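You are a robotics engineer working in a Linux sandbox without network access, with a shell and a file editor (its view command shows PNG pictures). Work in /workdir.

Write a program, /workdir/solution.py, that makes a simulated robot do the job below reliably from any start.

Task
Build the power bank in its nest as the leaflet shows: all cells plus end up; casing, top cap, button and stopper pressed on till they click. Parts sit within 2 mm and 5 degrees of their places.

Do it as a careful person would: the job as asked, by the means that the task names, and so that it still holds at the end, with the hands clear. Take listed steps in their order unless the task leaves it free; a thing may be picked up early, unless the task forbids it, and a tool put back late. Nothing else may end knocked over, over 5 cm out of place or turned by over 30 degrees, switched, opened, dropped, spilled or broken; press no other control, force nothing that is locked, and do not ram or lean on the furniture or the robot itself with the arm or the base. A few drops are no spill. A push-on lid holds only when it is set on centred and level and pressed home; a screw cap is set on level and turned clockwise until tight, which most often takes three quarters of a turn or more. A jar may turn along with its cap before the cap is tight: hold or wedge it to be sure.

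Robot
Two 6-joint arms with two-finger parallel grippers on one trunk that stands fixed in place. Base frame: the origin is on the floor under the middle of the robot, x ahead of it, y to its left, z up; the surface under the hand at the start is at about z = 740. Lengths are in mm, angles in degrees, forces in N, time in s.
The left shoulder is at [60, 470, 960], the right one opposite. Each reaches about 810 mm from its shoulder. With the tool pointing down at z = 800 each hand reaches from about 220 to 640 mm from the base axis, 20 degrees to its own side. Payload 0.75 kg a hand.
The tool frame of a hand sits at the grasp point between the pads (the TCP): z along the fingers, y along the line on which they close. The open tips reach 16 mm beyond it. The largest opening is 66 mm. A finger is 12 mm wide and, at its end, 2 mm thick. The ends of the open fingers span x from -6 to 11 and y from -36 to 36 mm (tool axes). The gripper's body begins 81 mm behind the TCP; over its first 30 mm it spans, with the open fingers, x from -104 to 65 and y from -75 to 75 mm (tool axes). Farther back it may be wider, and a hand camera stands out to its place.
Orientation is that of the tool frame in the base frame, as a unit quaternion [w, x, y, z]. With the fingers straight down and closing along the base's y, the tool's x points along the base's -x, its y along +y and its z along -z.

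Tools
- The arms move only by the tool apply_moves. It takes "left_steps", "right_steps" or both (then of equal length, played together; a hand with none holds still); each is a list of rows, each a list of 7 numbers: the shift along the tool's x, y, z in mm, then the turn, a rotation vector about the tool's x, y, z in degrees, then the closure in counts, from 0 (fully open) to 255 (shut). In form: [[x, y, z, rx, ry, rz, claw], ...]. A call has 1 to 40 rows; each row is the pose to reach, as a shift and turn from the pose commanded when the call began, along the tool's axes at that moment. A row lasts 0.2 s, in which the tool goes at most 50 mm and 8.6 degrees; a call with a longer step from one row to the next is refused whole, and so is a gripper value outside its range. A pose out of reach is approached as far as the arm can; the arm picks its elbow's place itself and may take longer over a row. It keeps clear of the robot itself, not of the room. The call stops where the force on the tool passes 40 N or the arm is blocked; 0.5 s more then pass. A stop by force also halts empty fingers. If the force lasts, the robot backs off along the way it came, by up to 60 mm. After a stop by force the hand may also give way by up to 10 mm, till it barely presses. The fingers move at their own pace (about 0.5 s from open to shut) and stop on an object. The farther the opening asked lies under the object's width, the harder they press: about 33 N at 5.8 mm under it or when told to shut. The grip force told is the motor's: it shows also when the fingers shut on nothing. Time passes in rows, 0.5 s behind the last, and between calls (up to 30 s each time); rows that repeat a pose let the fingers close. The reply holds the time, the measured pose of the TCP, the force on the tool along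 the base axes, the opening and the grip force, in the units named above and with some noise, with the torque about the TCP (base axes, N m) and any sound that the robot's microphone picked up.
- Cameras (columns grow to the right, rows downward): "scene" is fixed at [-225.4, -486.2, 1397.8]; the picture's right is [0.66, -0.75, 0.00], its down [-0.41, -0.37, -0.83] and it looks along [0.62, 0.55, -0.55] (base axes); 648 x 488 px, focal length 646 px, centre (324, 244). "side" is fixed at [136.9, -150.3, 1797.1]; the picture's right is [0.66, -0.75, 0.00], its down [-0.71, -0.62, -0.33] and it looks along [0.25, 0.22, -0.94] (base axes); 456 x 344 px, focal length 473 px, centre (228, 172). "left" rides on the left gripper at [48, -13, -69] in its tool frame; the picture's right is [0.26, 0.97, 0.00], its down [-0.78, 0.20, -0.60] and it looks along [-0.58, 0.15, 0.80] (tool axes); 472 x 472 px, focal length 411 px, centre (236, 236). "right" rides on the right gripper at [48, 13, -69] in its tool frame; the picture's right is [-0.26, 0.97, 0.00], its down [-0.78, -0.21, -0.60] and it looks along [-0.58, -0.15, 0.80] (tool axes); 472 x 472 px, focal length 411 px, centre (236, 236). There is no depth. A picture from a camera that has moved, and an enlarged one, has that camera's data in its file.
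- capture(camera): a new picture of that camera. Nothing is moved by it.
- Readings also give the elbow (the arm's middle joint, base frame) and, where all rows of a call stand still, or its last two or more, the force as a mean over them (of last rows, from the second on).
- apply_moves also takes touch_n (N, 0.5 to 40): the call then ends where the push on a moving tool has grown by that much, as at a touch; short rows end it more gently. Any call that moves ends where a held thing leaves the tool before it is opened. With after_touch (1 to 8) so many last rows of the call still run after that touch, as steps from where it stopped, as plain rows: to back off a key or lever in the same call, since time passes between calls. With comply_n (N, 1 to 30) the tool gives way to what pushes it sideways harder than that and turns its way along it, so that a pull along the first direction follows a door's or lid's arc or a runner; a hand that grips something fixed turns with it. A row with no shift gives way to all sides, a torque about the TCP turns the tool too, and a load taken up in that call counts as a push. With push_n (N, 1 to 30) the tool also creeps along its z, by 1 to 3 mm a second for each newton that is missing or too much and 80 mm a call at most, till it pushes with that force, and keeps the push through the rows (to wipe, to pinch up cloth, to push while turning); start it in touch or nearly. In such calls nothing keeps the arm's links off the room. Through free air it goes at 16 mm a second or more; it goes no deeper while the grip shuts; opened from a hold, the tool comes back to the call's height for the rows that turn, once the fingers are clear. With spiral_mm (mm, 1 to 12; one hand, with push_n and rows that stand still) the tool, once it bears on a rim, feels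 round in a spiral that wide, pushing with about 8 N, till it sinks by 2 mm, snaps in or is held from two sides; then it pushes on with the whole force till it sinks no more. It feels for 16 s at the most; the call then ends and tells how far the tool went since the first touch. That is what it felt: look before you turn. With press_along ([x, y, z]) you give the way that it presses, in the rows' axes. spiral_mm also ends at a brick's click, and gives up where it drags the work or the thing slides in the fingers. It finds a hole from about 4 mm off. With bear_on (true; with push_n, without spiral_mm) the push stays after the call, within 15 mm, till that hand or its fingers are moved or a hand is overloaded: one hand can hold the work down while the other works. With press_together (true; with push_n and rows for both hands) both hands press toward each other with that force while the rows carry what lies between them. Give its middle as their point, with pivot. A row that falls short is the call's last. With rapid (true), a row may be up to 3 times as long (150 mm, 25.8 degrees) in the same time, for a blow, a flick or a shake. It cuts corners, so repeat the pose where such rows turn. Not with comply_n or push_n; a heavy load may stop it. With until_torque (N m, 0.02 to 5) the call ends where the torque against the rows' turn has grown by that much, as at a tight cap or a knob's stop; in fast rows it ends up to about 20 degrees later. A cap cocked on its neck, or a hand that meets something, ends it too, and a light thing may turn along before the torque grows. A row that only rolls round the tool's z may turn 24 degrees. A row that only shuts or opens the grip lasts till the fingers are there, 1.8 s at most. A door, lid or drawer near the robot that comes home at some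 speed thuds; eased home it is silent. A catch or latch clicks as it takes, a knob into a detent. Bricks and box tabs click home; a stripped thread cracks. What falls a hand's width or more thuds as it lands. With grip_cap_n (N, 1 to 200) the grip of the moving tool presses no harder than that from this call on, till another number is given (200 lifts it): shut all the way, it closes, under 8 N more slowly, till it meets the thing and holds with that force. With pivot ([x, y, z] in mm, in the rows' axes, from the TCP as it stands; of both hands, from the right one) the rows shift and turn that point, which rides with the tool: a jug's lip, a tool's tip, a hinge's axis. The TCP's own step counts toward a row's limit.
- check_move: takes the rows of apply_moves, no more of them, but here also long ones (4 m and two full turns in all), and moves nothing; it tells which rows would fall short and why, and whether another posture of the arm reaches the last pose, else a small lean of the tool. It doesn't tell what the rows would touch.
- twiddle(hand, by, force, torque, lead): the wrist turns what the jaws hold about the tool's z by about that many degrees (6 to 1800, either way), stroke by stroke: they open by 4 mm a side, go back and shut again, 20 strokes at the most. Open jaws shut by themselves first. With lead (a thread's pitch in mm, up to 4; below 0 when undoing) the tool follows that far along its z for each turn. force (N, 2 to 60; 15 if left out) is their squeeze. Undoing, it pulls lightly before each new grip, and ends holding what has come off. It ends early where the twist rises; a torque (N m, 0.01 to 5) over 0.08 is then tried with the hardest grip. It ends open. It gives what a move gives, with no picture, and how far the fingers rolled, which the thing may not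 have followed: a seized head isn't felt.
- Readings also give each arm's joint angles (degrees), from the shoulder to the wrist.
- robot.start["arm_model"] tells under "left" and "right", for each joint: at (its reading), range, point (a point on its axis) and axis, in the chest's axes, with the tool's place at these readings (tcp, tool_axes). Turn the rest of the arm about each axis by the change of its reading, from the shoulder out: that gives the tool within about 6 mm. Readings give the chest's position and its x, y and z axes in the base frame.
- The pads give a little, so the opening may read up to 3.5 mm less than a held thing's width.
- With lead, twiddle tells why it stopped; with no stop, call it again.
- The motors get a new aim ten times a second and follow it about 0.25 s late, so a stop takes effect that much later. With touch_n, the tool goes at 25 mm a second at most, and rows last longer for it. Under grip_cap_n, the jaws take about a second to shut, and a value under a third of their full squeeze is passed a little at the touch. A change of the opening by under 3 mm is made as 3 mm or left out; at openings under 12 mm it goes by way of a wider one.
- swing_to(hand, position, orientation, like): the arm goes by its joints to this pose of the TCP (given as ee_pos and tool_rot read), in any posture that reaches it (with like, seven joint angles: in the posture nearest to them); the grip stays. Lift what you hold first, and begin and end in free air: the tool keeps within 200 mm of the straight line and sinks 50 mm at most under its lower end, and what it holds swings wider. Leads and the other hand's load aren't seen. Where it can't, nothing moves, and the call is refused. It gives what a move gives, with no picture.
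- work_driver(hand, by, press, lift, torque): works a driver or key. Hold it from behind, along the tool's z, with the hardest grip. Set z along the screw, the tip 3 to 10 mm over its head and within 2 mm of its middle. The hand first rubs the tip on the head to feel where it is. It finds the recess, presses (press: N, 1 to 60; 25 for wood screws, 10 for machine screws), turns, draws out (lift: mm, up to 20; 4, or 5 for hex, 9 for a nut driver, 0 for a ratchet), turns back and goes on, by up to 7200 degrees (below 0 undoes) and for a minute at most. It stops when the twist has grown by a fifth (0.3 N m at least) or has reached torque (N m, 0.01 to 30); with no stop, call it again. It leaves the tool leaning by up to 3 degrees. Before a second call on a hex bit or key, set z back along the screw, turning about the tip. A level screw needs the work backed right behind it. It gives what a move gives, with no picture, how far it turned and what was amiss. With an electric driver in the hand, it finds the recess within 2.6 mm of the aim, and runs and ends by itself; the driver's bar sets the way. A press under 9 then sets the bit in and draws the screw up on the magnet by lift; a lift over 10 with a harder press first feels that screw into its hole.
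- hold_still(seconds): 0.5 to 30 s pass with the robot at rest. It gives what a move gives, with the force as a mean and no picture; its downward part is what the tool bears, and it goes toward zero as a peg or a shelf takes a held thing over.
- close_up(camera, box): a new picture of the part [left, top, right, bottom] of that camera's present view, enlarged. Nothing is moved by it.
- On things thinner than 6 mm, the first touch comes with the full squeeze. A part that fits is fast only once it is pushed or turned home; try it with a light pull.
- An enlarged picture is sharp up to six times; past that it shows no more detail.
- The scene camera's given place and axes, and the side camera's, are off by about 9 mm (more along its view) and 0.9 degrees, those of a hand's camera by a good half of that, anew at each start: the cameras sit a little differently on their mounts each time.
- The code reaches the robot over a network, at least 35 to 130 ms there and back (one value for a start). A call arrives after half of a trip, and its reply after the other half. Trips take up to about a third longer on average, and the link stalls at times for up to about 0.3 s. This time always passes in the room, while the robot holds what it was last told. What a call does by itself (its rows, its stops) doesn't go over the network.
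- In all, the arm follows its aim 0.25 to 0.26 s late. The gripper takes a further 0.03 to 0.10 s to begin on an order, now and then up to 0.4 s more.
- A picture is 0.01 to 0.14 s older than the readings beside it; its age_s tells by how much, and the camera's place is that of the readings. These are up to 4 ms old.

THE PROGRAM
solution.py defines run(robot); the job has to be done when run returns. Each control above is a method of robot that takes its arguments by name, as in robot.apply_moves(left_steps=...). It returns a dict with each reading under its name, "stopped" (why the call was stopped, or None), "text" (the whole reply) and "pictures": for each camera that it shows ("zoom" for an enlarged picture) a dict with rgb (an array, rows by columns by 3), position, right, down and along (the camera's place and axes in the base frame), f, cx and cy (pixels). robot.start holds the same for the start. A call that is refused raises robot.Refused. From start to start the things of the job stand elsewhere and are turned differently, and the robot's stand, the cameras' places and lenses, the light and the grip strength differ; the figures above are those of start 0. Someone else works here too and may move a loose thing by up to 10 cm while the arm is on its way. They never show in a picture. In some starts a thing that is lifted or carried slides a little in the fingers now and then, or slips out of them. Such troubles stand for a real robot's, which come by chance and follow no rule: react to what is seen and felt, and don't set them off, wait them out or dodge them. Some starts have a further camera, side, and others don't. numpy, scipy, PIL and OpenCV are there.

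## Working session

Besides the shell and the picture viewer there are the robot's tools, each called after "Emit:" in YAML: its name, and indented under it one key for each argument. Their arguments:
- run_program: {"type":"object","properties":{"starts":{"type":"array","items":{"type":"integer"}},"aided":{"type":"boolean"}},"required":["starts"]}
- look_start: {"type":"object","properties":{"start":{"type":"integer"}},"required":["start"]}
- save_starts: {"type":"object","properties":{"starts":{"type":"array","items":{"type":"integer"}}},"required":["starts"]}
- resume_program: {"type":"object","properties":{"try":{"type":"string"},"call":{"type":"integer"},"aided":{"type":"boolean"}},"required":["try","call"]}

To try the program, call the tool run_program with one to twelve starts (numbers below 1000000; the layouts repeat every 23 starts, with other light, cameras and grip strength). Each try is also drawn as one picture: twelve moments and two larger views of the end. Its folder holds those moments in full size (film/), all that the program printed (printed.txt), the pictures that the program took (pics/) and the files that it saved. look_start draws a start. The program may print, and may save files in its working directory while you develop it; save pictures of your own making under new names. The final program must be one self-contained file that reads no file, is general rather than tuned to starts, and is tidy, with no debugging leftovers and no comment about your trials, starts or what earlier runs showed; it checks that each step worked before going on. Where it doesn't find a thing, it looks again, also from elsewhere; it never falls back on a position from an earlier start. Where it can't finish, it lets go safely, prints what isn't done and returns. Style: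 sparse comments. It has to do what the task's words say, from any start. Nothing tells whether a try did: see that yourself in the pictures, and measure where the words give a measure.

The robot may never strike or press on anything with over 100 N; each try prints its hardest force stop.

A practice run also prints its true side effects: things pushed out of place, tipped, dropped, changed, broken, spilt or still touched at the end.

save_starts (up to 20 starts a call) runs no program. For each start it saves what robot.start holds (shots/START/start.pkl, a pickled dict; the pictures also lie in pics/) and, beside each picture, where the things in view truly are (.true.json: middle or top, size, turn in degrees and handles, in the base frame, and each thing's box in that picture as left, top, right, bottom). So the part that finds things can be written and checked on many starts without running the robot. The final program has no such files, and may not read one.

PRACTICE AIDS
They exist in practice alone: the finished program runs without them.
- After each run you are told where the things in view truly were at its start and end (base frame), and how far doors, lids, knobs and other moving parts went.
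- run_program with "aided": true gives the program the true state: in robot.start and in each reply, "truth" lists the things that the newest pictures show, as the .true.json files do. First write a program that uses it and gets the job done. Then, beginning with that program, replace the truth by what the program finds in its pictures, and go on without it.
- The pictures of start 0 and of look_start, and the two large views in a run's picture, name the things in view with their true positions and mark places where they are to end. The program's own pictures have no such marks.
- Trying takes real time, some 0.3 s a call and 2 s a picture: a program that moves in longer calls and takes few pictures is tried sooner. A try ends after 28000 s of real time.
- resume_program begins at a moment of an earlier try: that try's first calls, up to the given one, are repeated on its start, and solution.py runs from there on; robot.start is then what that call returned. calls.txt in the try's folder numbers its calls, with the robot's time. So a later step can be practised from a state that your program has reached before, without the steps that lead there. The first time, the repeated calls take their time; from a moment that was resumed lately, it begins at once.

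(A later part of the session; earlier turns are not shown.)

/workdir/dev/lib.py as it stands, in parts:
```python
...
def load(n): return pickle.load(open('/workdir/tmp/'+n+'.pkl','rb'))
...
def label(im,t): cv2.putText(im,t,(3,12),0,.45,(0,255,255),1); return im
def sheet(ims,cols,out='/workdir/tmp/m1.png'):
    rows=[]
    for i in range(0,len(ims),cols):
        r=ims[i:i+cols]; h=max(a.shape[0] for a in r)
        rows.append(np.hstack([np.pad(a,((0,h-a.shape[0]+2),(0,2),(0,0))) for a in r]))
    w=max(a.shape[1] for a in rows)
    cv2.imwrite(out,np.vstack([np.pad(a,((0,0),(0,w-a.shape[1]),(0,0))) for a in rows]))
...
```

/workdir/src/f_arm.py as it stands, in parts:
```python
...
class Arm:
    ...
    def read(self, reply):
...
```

```bash
cd /workdir; cat src/e_kin.py src/f_arm.py dev/x10.py dev/guard.py dev/lib.py dev/dry.py dev/build.sh
```

```text
# ---------------------------------------------------------------- arm kinematics

UPPER, UPPER_LEAN, FOREARM, HAND = 305.9, 11.25, 300.0, 199.7
FLANGE = np.array([[0.0, 0, 1], [0, 1, 0], [-1, 0, 0]])
LOWER_LIMIT = np.array([-100.0, -60, 8, -170, 12, -171])
UPPER_LIMIT = np.array([100.0, 68.5, 165, 170, 122, 171])


def about(axis, degrees):
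    a = np.radians(degrees)
    i, j = (axis + 1) % 3, (axis + 2) % 3
    R = np.zeros(np.shape(a) + (3, 3))
    R[..., axis, axis] = 1
    R[..., i, i] = R[..., j, j] = np.cos(a)
    R[..., j, i], R[..., i, j] = np.sin(a), -np.sin(a)
    return R


def chain(shoulder, q):
    """Tool pose, and a point and the axis of each joint, for joint angles q (..., 6)."""
    q = np.moveaxis(np.asarray(q, float), -1, 0)
    base = about(2, q[0])
    elbow = shoulder + UPPER * (base @ about(1, q[1] + UPPER_LEAN))[..., 2]
    fore = base @ about(1, q[1] + q[2] - 90)
    wrist = elbow + FOREARM * fore[..., 0]
    rolled = fore @ about(0, q[3])
    R = rolled @ about(1, q[4]) @ about(0, q[5]) @ FLANGE
    points = np.stack(np.broadcast_arrays(shoulder, shoulder, elbow, wrist, wrist, wrist), -2)
    axes = np.stack([base[..., 2], base[..., 1], base[..., 1], fore[..., 0], rolled[..., 1], R[..., 2]], -2)
    return pose(wrist + HAND * R[..., 2], R), points, axes


def solve_joints(shoulder, T):
    """Joint angles for tool poses T (..., 4, 4), elbow up; nan where the arm is too short."""
    w = T[..., :3, 3] - HAND * T[..., :3, 2] - shoulder
    r = norm(w)
    with np.errstate(invalid='ignore'):
        lift = np.degrees(np.arccos((UPPER ** 2 + r ** 2 - FOREARM ** 2) / (2 * UPPER * r)))
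        bend = np.degrees(np.arccos((r ** 2 - UPPER ** 2 - FOREARM ** 2) / (2 * UPPER * FOREARM)))
    q0 = np.degrees(np.arctan2(w[..., 1], w[..., 0]))
    q1 = np.degrees(np.arccos(w[..., 2] / r)) - lift - UPPER_LEAN
    q2 = bend + UPPER_LEAN
    M = np.swapaxes(about(2, q0) @ about(1, q1 + q2 - 90), -1, -2) @ T[..., :3, :3] @ FLANGE.T
    wrist = np.degrees([np.arctan2(M[..., 1, 0], -M[..., 2, 0]), np.arccos(np.clip(M[..., 0, 0], -1, 1)),
                        np.arctan2(M[..., 0, 1], M[..., 0, 2])])
    return np.stack([q0, q1, q2, *wrist], -1)



def twists(points, axes, X):
    """Columns: the nudge of a body at X per degree of turn about each axis."""
    return np.swapaxes(np.concatenate([np.cross(axes, X[..., None, :] - points) * np.pi / 180, axes], -1), -1, -2)


CLAW_WIDTHS, CLAW_COUNTS = (0, 12.1, 18.9, 27.1, 35, 49.9, 66), (255, 210, 180, 150, 120, 60, 0)
# A joint comes to rest at its aim less SAG, and short of that by SLACK in the direction it went.
SAG = np.array([0.0, -0.45, 0.05, 0.0, -0.1, 0.0])
SLACK = np.array([0.15, 1.2, 0.4, 0.18, 0.3, 0.18])


class Arm:
    """One arm: its readings, its aim, and the errors that lie between the readings and the truth."""

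    def __init__(self, name, start):
        self.name, self.side = name, 1 if name == 'left' else -1
        self.shoulder = np.array([60.0, 470.0 * self.side, 960.0])
        self.error = np.zeros(18)  # joint offsets, nudge of the shoulder, nudge of the camera on its mount
        self.read(start)
        self.aim, self.sag, self.opening, self.load = self.q.copy(), SAG.copy(), self.width, None
        self.mount = inv(chain(self.shoulder, self.q)[0]) @ View(start['pictures'][name]).T

    def read(self, reply):
        if self.name + '_tool_rot' not in reply:
            return
        w, x, y, z = reply[self.name + '_tool_rot']
        told = pose(reply[self.name + '_ee_pos'], Rotation.from_quat([x, y, z, w]).as_matrix())
        q = np.array(reply[self.name + '_joint angles'])[[0, 1, 3, 4, 5, 6]] * np.where([1, 0, 0, 1, 0, 1], -self.side, 1)
        T, points, axes = chain(self.shoulder, q)
        J = twists(points, axes, T[:3, 3])
        weighted = J.T / np.repeat((0.08, 0.05), 3) ** 2
        self.q = q + np.linalg.solve(weighted @ J + np.eye(6) / 0.04 ** 2, weighted @ gap(told, T))
        self.width = reply[self.name + '_grip_width']
        self.force = np.array(reply.get(self.name + '_mean force', reply[self.name + '_contact_force']), float)

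    def stand(self):
        return pose(self.shoulder + self.error[6:9], rot(self.error[9:12]))

    def tool(self, q=None):
        return self.stand() @ chain(np.zeros(3), (self.q if q is None else q) + self.error[:6])[0]

    def lens(self):
        return self.mount @ pose(self.error[12:15], rot(self.error[15:]))

    def joints(self, T):
        return solve_joints(np.zeros(3), inv(self.stand()) @ T) - self.error[:6]

    def sway(self, q, X):
        """How the camera's errors nudge a body at X that is fixed to it: (..., 6, 18)."""
        T, points, axes = chain(np.zeros(3), q + self.error[:6])
        B = self.stand()
        camera = B @ T @ self.lens()
        eye, shift = np.swapaxes(camera[..., :3, :3], -1, -2), np.broadcast_to(np.eye(6, 3), X.shape[:-1] + (6, 3))
        return np.concatenate([twists(apply(B, points), axes @ B[:3, :3].T, X), shift,
                               twists(B[:3, 3], np.broadcast_to(np.eye(3), eye.shape), X),
                               shift @ camera[..., :3, :3], twists(camera[..., None, :3, 3], eye, X)], -1)

    def fingers(self):
        return [(mesh, self.tool() @ pose((0, side * self.width / 2, 0))) for side, mesh in FINGERS.items()]

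    def lead(self, path):
        """Aims that take the joints along the path in spite of their sag and friction."""
        aims, last, ahead = [], self.q, self.aim - self.q
        for q in path:
            step = q - last
            ahead = ahead + (self.sag + SLACK * np.sign(step) - ahead) * np.minimum(np.abs(step) / 0.08, 1)
            aims.append(q + ahead)
            last = q
        return np.array(aims)

    def rows(self, aims):
        D = inv(chain(self.shoulder, self.aim)[0]) @ chain(self.shoulder, aims)[0]
        return np.c_[D[:, :3, 3], rotvec(D[:, :3, :3]), np.full(len(D), np.interp(self.opening, CLAW_WIDTHS, CLAW_COUNTS))]


def subdivided(q0, stops, pace):
    """Joint angles row by row through the stops, at most pace mm (and a sixth as many degrees) a row."""
    path = []
    for q in stops:
        T = chain(np.zeros(3), np.linspace(q0, q, 9))[0]
        D = inv(T[:-1]) @ T[1:]
        size = max(8 * norm(D[:, :3, 3]).max(), 48 * norm(rotvec(D[:, :3, :3])).max(), 5 * np.abs(q - q0).max())
        path += list(np.linspace(q0, q, int(size / pace) + 2)[1:])
        q0 = q


def within_limits(q0, aims):
    """The aims, with more put in where a step is too long for one row."""
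    rows = []
    for q in aims:
        D = inv(chain(np.zeros(3), q0)[0]) @ chain(np.zeros(3), q)[0]
        count = int(max(norm(D[:3, 3]) / 48, norm(rotvec(D[:3, :3])) / 8.3)) + 1
        rows += list(np.linspace(q0, q, count + 1)[1:])
        q0 = q
    return np.array(rows)
import pickle,time
SYSID=False
def run(robot):
    _guard(900)
    A=[Arm(n,robot.start) for n in('left','right')]; L=[]; P=[]; last={}
    def send(aims,tag):
        aims={a:within_limits(a.aim,v) for a,v in aims.items()}; n=max(map(len,aims.values()))
        for i in range(0,n,40):
            part={a:v[np.minimum(np.arange(i,min(i+40,n)),len(v)-1)] for a,v in aims.items()}
            q0=[a.q for a in A]; a0=[a.aim for a in A]
            r=robot.apply_moves(**{a.name+'_steps':a.rows(v).tolist() for a,v in part.items()})
            for a,v in part.items(): a.aim=v[-1]
            for a in A: a.read(r)
            L.append(dict(tag=tag,q0=q0,a0=a0,q=[a.q for a in A],aim=[a.aim for a in A],t=r['time'],stop=r['stopped'],n=n))
            if r['stopped']: print('stopped',r['stopped'])
    def go(goals,tag):
        aims={}
        for a,q in goals.items():
            v=a.lead(subdivided(a.q,[q],42)); aims[a]=np.r_[v,v[-1:]]
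        send(aims,tag)
    def shot(a,tag):
        r=robot.capture(camera=a.name)
        for b in A: b.read(r)
        p=dict(r['pictures'][a.name]); p['rgb']=cv2.imencode('.png',np.asarray(p['rgb']))[1]
        P.append(dict(tag=tag,arm=a.name,q=[b.q for b in A],w=a.width,pic=p,truth=r.get('truth')))
    S=[(250,430,0),(430,430,0),(440,270,0),(420,100,-15),(250,50,0),(250,240,0)]
    for k in range(6):
        g={}
        for a,(x,y,yaw) in zip(A,(S[k],S[(k+3)%6])): g[a]=a.joints(pose((x,y*a.side,990),rot((0,0,yaw*a.side))@DOWN))
        if k==0: go({A[0]:g[A[0]]},'survey')
        go(g,'survey')
        for a in A: shot(a,'survey')
    T={t['name']:t for p in P for t in p['truth']}
    nest=np.array(T['control board']['centre'],float)+(38,220,0); nest[2]=750
    park={a:a.joints(pose((250,430*a.side,990),DOWN)) for a in A}
    go(park,'park')
    rng=np.random.default_rng(0)
    for a in A:
        n=3000; R=rot(np.c_[rng.uniform(-35,35,(n,2)),np.zeros(n)])@rot(np.outer(rng.uniform(-150,150,n),EZ))@DOWN
        spot=apply(a.lens(),np.outer(rng.uniform(200,330,n),unit((0,-.27,1))))
        Tt=pose(nest-(R@spot[...,None])[...,0],R); q=a.joints(Tt)
        ok=np.all((q>LOWER_LIMIT+8)&(q<UPPER_LIMIT-6),1)&(q[:,2]>28)&(Tt[:,2,3]>870)&(Tt[:,0,3]<nest[0]+50)&(Tt[:,0,3]>220)&(angle(nest-(Tt@a.lens())[:,:3,3],-EZ)<50)&(np.abs(q[:,3])<100)
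        q=q[ok]; J=a.sway(q,np.tile(nest,(len(q),1)))/np.repeat((.4,.3),3)[:,None]
        C=np.diag(np.r_[[2.]*6,[5]*3,[.5]*3,[6]*3,[.7]*3]**2); pick=[]
        for _ in range(5):
            k=np.argmax(np.linalg.slogdet(J@C@np.swapaxes(J,1,2)+np.eye(6))[1]); pick.append(q[k]); C=np.linalg.inv(np.linalg.inv(C)+J[k].T@J[k])
        while pick:
            qq=pick.pop(int(np.argmin([np.abs(p-a.q).max() for p in pick])))
            go({a:qq},'cal'); shot(a,'cal')
        go({a:park[a]},'park')
    st={k:v for k,v in robot.start.items() if k!='pictures'}; st['pictures']={k:v for k,v in robot.start['pictures'].items() if k in('left','right')}
    pickle.dump((st,P,L),open('survey.pkl','wb'))
    if not SYSID: return
    L.clear()
    q0={A[0]:A[0].joints(pose((430,190,900),rot((0,0,-90))@DOWN)),A[1]:A[1].joints(pose((480,-150,900),rot((25,0,0))@rot((0,0,90))@DOWN))}
    go(q0,'big')
    for k in range(12): send({a:a.aim[None] for a in A},'zero')
    for ax in (2,0,1):
        for k in range(36):
            d=np.eye(3)[ax]*(-.5 if k<18 or ax==2 else .5)
            send({a:solve_joints(a.shoulder,shifted(chain(a.shoulder,a.aim)[0],d))[None] for a in A},'cart%d'%ax)
    for k in range(40): send({a:(a.aim+np.array([1,0,1,0,0,0])*(.08 if k<20 else -.08))[None] for a in A},'j02')
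    for k in range(6):
        go({a:a.joints(shifted(a.tool(q0[a]),(0,0,25))) for a in A},'up')
        for z in (10,6,4,2.5,1.5,.7,0,0):
            send({a:a.lead([a.joints(shifted(a.tool(q0[a]),(0,0,z)))]) for a in A},'desc%.1f'%z)
            L[-1]['err']=[gap(a.tool(),shifted(a.tool(q0[a]),(0,0,z))) for a in A]
    pickle.dump(L,open('log.pkl','wb'))
import signal,os,threading,time as _time
def _guard(limit):
    def boom(*a): raise KeyboardInterrupt('watchdog')
    try: signal.signal(signal.SIGALRM,boom); signal.alarm(int(limit))
    except ValueError: print('no alarm')
    t=threading.Timer(limit+40,lambda:os._exit(3)); t.daemon=True; t.start()
import glob,pickle,time,sys,os,json
for _f in sorted(glob.glob('/workdir/src/*.py')): exec(compile(open(_f).read(),_f,'exec'))
np.set_printoptions(precision=2,suppress=True,linewidth=200)
def load(n): return pickle.load(open('/workdir/tmp/'+n+'.pkl','rb'))
def overlay(view,bodies,others=(),sc=2,g=0.6,crop=True,pad=15,size=None):
    X,u,n,st=visible_edges(view,list(bodies),list(others),1500)
    im=np.ascontiguousarray(view.rgb[...,::-1]); im=(255*(im/255.)**g).astype(np.uint8)
    lo=np.zeros(2,int)
    if crop and len(u):
        lo=np.maximum(u.min(0)-pad,0).astype(int); hi=np.minimum(u.max(0)+pad,view.size).astype(int); im=im[lo[1]:hi[1],lo[0]:hi[0]]
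    if size: sc=size/max(im.shape[:2])
    im=cv2.resize(im,None,fx=sc,fy=sc,interpolation=cv2.INTER_CUBIC)
    if len(u):
        o,s=edge_candidates(view,u,n,st,3); ok=(s*np.exp(-.5*(o/.8)**2)).max(1)>.3
        for p,k in zip((u-lo)*sc,ok):
            x,y=int(p[0]),int(p[1]); im[max(y-1,0):y+1,max(x-1,0):x+1]=(0,255,0) if k else (0,0,255)
    return im
def label(im,t): cv2.putText(im,t,(3,12),0,.45,(0,255,255),1); return im
def sheet(ims,cols,out='/workdir/tmp/m1.png'):
    rows=[]
    for i in range(0,len(ims),cols):
        r=ims[i:i+cols]; h=max(a.shape[0] for a in r)
        rows.append(np.hstack([np.pad(a,((0,h-a.shape[0]+2),(0,2),(0,0))) for a in r]))
    w=max(a.shape[1] for a in rows)
    cv2.imwrite(out,np.vstack([np.pad(a,((0,0),(0,w-a.shape[1]),(0,0))) for a in rows]))
def rectify(view,T,z,xr,yr,s,grid=5,g=0.6):
    u=(np.arange(xr[0]*s,xr[1]*s)+.5)/s; v=(np.arange(yr[1]*s,yr[0]*s,-1)-.5)/s
    X=apply(T,np.stack(np.broadcast_arrays(u[None],v[:,None],z),-1))
    q=(view.project(X)-.5).astype(np.float32)
    im=cv2.remap(np.ascontiguousarray(view.rgb[...,::-1]),q[...,0],q[...,1],cv2.INTER_CUBIC); im=(255*(im/255.)**g).astype(np.uint8); o=im.copy()
    for a in range(int(np.ceil(xr[0]/grid))*grid,int(xr[1]),grid):
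        x=int((a-xr[0])*s); cv2.line(o,(x,0),(x,9999),(0,0,255),1); [cv2.putText(k,str(a),(x+1,10),0,.35,(255,0,0),1) for k in(im,o)]
    for a in range(int(np.ceil(yr[0]/grid))*grid,int(yr[1]),grid):
        x=int((yr[1]-a)*s); cv2.line(o,(0,x),(9999,x),(0,0,255),1); [cv2.putText(k,str(a),(0,x-1),0,.35,(255,0,0),1) for k in(im,o)]
    return cv2.addWeighted(im,.75,o,.25,0)
I4=np.eye(4)
# dry run of solution.py against a kinematic stand-in that only validates the calls
import pickle,runpy,os,sys,numpy as np
from scipy.spatial.transform import Rotation as Ro
G=runpy.run_path('/workdir/solution.py'); os.chdir('/workdir/tmp')
class R:
    class Refused(Exception): pass
    def __init__(s):
        s.start=pickle.load(open('/workdir/shots/%s/start.pkl'%(sys.argv[1] if len(sys.argv)>1 else 3),'rb')); s.r=dict(s.start); s.T={}; s.n=0; s.t=0; s.p=0
        for h in('left','right'):
            q=s.r[h+'_tool_rot']; s.T[h]=G['pose'](s.r[h+'_ee_pos'],Ro.from_quat(q[1:]+q[:1]).as_matrix())
    def apply_moves(s,left_steps=None,right_steps=None,**kw):
        s.n+=1; s.r=dict(s.r,stopped=None); s.t+=.5+.2*len(left_steps or right_steps)
        for h,rows in(('left',left_steps),('right',right_steps)):
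            if rows is None: continue
            rows=np.array(rows); assert 1<=len(rows)<=40 and np.isfinite(rows).all()
            Ts=np.r_[[np.eye(4)],G['pose'](rows[:,:3],G['rot'](rows[:,3:6]))]; D=G['inv'](Ts[:-1])@Ts[1:]
            assert G['norm'](D[:,:3,3]).max()<=50 and G['norm'](G['rotvec'](D[:,:3,:3])).max()<=8.6
            T=s.T[h]=s.T[h]@Ts[-1]; q=Ro.from_matrix(T[:3,:3]).as_quat(); s.r[h+'_ee_pos']=list(T[:3,3]); s.r[h+'_tool_rot']=[q[3],*q[:3]]
            j=G['solve_joints'](np.array([60,470 if h=='left' else -470,960.]),T); assert np.isfinite(j).all()
            s.r[h+'_joint angles']=list(np.insert(j*([-1,1,1,-1,1,-1] if h=='left' else 1),2,0))
        return s.r
    def hold_still(s,seconds): return s.r
    def capture(s,camera): s.p+=1; return dict(s.r,truth=[dict(name="control board",centre=[452,-146,758])])
    def close_up(s,camera,box): s.p+=1; return dict(s.r,pictures={'zoom':s.r['pictures'][camera]})
r=R(); G['run'](r); print('dry ok: calls',r.n,'sim s %.0f'%r.t,'pictures',r.p)
#!/bin/bash
# build.sh [files...] -> solution.py
cd /workdir; cat "$@" > solution.py; python3 -m py_compile solution.py && wc -l solution.py
```

```bash
cd /workdir; ls start0/pics shots/0 shots/0/pics runs/018_start22 | head -60; python3 dev/lay2.py | head -80; cat dev/lay2.py
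```

```text
runs/018_start22:
calls.txt
film
film.png
pics
printed.txt
solution.py
survey.pkl

shots/0:
pics
start.pkl

shots/0/pics:
000_left.json
000_left.png
000_left.true.json
000_right.json
000_right.png
000_right.true.json
000_scene.json
000_scene.png
000_scene.true.json
000_side.json
000_side.png
000_side.true.json

start0/pics:
000_left.json
000_left.png
000_right.json
000_right.png
000_scene.json
000_scene.png
000_side.json
000_side.png
7 blk 323,76,746 y23; bot 307,217,745 y97; MAT 400,-95,750 y-90; brd 402,-95,758 y-90; stp 514,35,746 y-82; grn 339,365,754 y-90; org 377,244,751 y-78 T3; cas 526,163,754 y-90 T90; btn 336,19,746 y112; red 458,-95,754 y-90; c 311,-136,778 y111; c 460,252,772 y151; c 522,-95,778 y-90; c 570,-63,770 y175 T41; c 605,-125,772 y23; top 517,-277,745 y34
8 blk 412,97,749 y-78 T3; bot 485,199,751 y95; MAT 456,-227,750 y-87; brd 458,-227,758 y-87; stp 582,-43,746 y73 T180; grn 386,221,754 y-90; NMAT 447,221,746 y-90; org 397,-35,748 y-141; cas 634,295,758 y-14 T89; red 514,-224,754 y-87; c 332,-330,778 y157; c 552,-123,778 y-74; c 557,-81,749 y-90 T90; c 578,-220,778 y-87; c 732,-272,772 y114; top 384,-282,751 y91
9 blk 416,33,746 y-81; bot 304,333,751 y-102 T5; brd 452,-245,758 y-90; stp 441,-407,746 y-111; grn 365,245,754 y-92; NMAT 426,243,746 y-92; org 590,302,752 y-179 T5; cas 580,12,754 y-97 T90; btn 634,-268,746 y-70; red 508,-245,754 y-90; c 356,-24,772 y-93; c 360,-108,772 y84; c 366,-395,772 y105; c 572,-245,778 y-90; c 696,-271,772 y-42; top 380,-283,751 y-105
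10 blk 556,291,752 y-78; bot 366,459,749 y-20 T8; brd 452,-145,758 y-90; stp 554,101,746 y-130; grn 383,364,754 y-95; NMAT 443,359,746 y-95; org 354,200,748 y122; cas 492,181,758 y-7 T85; btn 410,83,746 y-158; red 508,-145,754 y-90; c 334,-143,778 y-147; c 572,-185,778 y-90; c 572,-105,778 y-90; c 585,-20,772 y80; c 620,-137,772 y-72; top 371,29,745 y171
11 blk 317,364,752 y77; bot 495,174,750 y-44 T5; brd 427,-125,758 y-91; stp 284,75,746 y37; grn 366,330,754 y-94; NMAT 427,326,746 y-94; org 500,371,754 y-79; cas 668,400,754 y-7 T90; btn 483,45,756 y-166; red 483,-126,754 y-91; c 328,-54,778 y11; c 464,-226,778 y158; c 547,-127,778 y-91; c 578,88,772 y-162; c 621,-165,772 y15; top 368,-55,751 y87
12 blk 456,200,746 y-179; bot 370,415,750 y114 T5; MAT 500,-145,750 y-90; brd 502,-145,758 y-90; stp 348,-18,746 y158; grn 434,326,754 y-89; org 499,425,751 y165 T20; cas 667,405,759 y162 T91; btn 341,143,746 y-101; red 558,-145,754 y-90; c 363,-163,778 y68; c 364,-217,778 y-135; c 368,-81,778 y-112; c 410,37,772 y-162; c 528,-284,772 y41; top 577,-46,751 y22
13 blk 496,219,752 y-46; bot 337,148,750 y111 T5; MAT 450,-245,750 y-90; brd 452,-245,758 y-90; stp 404,-344,752 y179; grn 393,234,754 y-90; NMAT 454,234,746 y-90; org 344,-23,748 y161; cas 576,234,787 y-90; red 508,-245,754 y-90; c 422,-156,778 y-12; c 530,-323,778 y89; c 572,-245,778 y-90; c 572,-10,772 y-106; c 650,-275,772 y21; top 596,-414,745 y46
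14 blk 417,230,752 y-93; bot 333,27,745 y-37; brd 435,-247,758 y-93; stp 514,-57,752 y104; grn 362,233,754 y-93; NMAT 423,229,746 y-93; org 478,325,752 y111 T5; cas 425,126,758 y177 T85; btn 572,-109,746 y147; red 491,-250,754 y-93; c 394,-46,772 y110; c 556,-213,778 y-93; c 562,-398,772 y131; c 606,-337,749 y94 T90; c 608,-254,759 y104 T72; top 326,-110,749 y-107 T4
15 blk 555,374,752 y34; bot 579,152,745 y80; MAT 450,-45,750 y-90; brd 452,-45,758 y-90; stp 366,113,746 y-51 T180; grn 388,411,754 y-92; org 340,194,748 y178; cas 579,484,760 y-72 T88; btn 332,-225,746 y-36; red 508,-45,754 y-90; c 370,-124,778 y-99; c 407,97,749 y-6 T90; c 471,33,778 y139; c 543,-105,778 y-57; c 572,-207,772 y-71; top 394,-45,751 y-90
16 blk 441,226,752 y-90; bot 303,275,751 y102; MAT 450,-245,750 y-90; brd 452,-245,758 y-90; stp 293,3,746 y1; grn 386,226,754 y-90; org 600,307,752 y-163 T11; cas 532,115,758 y21 T93; btn 513,-29,752 y-111; red 508,-245,754 y-90; c 388,-57,772 y24; c 402,-278,778 y-62; c 403,79,772 y-14; c 535,-415,772 y134; c 559,-43,772 y16; top 378,-14,745 y1
17 blk 572,426,751 y-30 T6; bot 301,391,751 y-89; brd 450,-81,758 y-88; stp 300,-186,748 y-8 T59; grn 358,392,754 y-89; NMAT 419,394,746 y-89; org 432,377,754 y64; cas 405,211,758 y149 T90; btn 435,43,746 y-43 T180; red 506,-80,754 y-88; c 533,252,772 y-138; c 534,-228,772 y46; c 569,-38,778 y-88; c 633,-208,772 y171; c 672,-127,772 y-14; top 386,25,750 y88 T6
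18 blk 469,71,746 y21; bot 295,291,749 y-89 T16; brd 445,-230,758 y-94; stp 356,-126,752 y22; grn 395,235,754 y-85; NMAT 456,240,746 y-85; org 327,59,748 y-39; cas 625,295,759 y-31 T88; btn 551,-60,746 y120; red 501,-234,754 y-94; c 341,-19,772 y114; c 386,-141,778 y-4; c 538,-286,778 y-177; c 569,-389,772 y156; c 644,-280,772 y48; top 414,-417,745 y6
19 blk 511,317,750 y-19 T7; bot 389,176,745 y106; MAT 443,-131,750 y-87; brd 445,-131,758 y-87; stp 373,-153,752 y-47; grn 382,392,754 y-81; org 497,12,748 y-4; cas 567,473,760 y20 T90; btn 396,39,746 y-11; red 500,-128,754 y-87; c 374,-77,778 y94; c 478,196,778 y170; c 518,-222,778 y132; c 557,201,772 y51; c 634,-171,772 y144; top 412,-244,749 y168 T10
20 blk 627,-39,746 y108; bot 348,273,751 y84; MAT 494,-265,750 y-86; brd 496,-265,758 y-86; stp 369,-99,746 y-146; grn 421,226,754 y-89; org 411,10,748 y74; cas 560,187,760 y-125 T90; btn 558,-361,752 y8; red 552,-262,754 y-86; c 514,91,772 y95; c 613,-217,778 y-86; c 614,-455,772 y118; c 618,-297,778 y-86; c 677,-258,749 y92 T90; top 487,-396,749 y78 T4
21 blk 310,105,746 y-161; bot 458,224,745 y165; MAT 400,-95,750 y-90; brd 402,-95,758 y-90; stp 491,77,746 y-45; grn 336,388,754 y-80; org 305,224,748 y142; cas 499,474,760 y111 T90; btn 280,48,746 y-8; red 458,-95,754 y-90; c 331,-64,778 y149; c 360,-106,778 y-33; c 486,-6,778 y-11; c 576,-136,772 y165; c 582,-211,772 y87; top 348,-187,751 y-87
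22 blk 312,185,746 y84; bot 419,186,745 y46; MAT 450,-145,750 y-90; brd 452,-145,758 y-90; stp 280,-85,746 y-45; grn 387,331,754 y-94; org 567,195,751 y73 T3; cas 389,87,754 y24 T90; btn 466,-10,746 y-51; red 508,-145,754 y-90; c 345,-52,778 y-70; c 364,-237,778 y158; c 504,2,778 y-27; c 572,-145,778 y-90; c 685,-176,772 y-38; top 398,-328,745 y-5
import json,glob,pickle,numpy as np
ab={'black cell holder':'blk','bottom cap':'bot','cell mat':'MAT','control board':'brd','dust stopper':'stp','green contact plate':'grn','orange cell holder':'org','outer casing':'cas','power button':'btn','red contact plate':'red','round cell':'c','top cap':'top','narrow parts mat':'NMAT'}
for s in range(7,23):
    T={}
    for f in sorted(glob.glob(f'shots/{s}/pics/*.true.json')):
        for t in json.load(open(f))['things']:
            T[(t['name'],tuple(t['centre']))]=t
    print(s,'; '.join('%s %d,%d,%d y%d%s'%(ab.get(t['name'],t['name']),*t['centre'],t['yaw'],' T%d'%t['tilt'] if t['tilt'] else '') for k,t in sorted(T.items())))
```

View /workdir/start0/pics/000_scene.png

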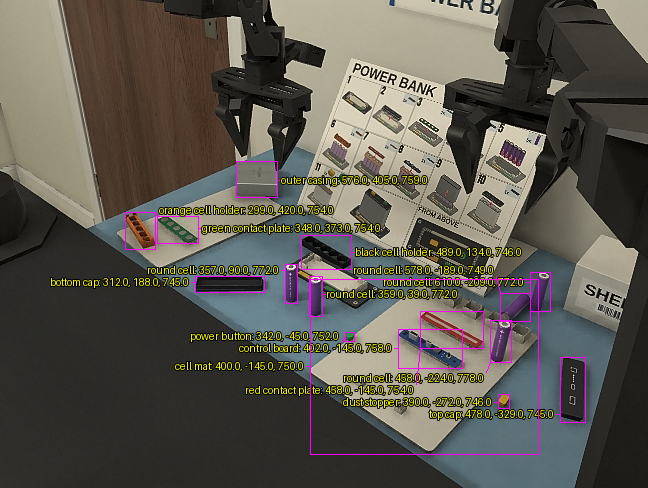

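```bash
cd /workdir; cat >> dev/lib.py <<'E'
def survey(s):
    f=glob.glob('/workdir/runs/01[678]_start%d/survey.pkl'%s)[0]
    st,P,L=pickle.load(open(f,'rb'))
    for p in P: p['pic']['rgb']=cv2.imdecode(p['pic']['rgb'],1)
    return st,P
E
cat > dev/t17.py <<'E'
exec(open('/workdir/dev/lib.py').read())
st,P=survey(int(sys.argv[1]))
sheet([label(cv2.resize(p['pic']['rgb'][...,::-1],(300,300),interpolation=cv2.INTER_AREA),'%d %s'%(i,p['arm'])) for i,p in enumerate(P)],6)
print(P[3]['truth'][:3])
E
timeout 60 python3 dev/t17.py 14
```

```text
[{'name': 'bottom cap', 'centre': [333.0, 27.0, 745.0], 'size': [110.0, 29.0, 11.0], 'yaw': -37.0, 'tilt': 0, 'foot_top_z': [740.0, 751.0]}, {'name': 'green contact plate', 'centre': [362.0, 233.0, 754.0], 'size': [104.0, 22.0, 3.0], 'yaw': -93.0, 'tilt': 0, 'foot_top_z': [753.0, 756.0]}, {'name': 'black cell holder', 'centre': [417.0, 230.0, 752.0], 'size': [104.0, 22.0, 12.0], 'yaw': -93.0, 'tilt': 0, 'foot_top_z': [746.0, 758.0]}]
```

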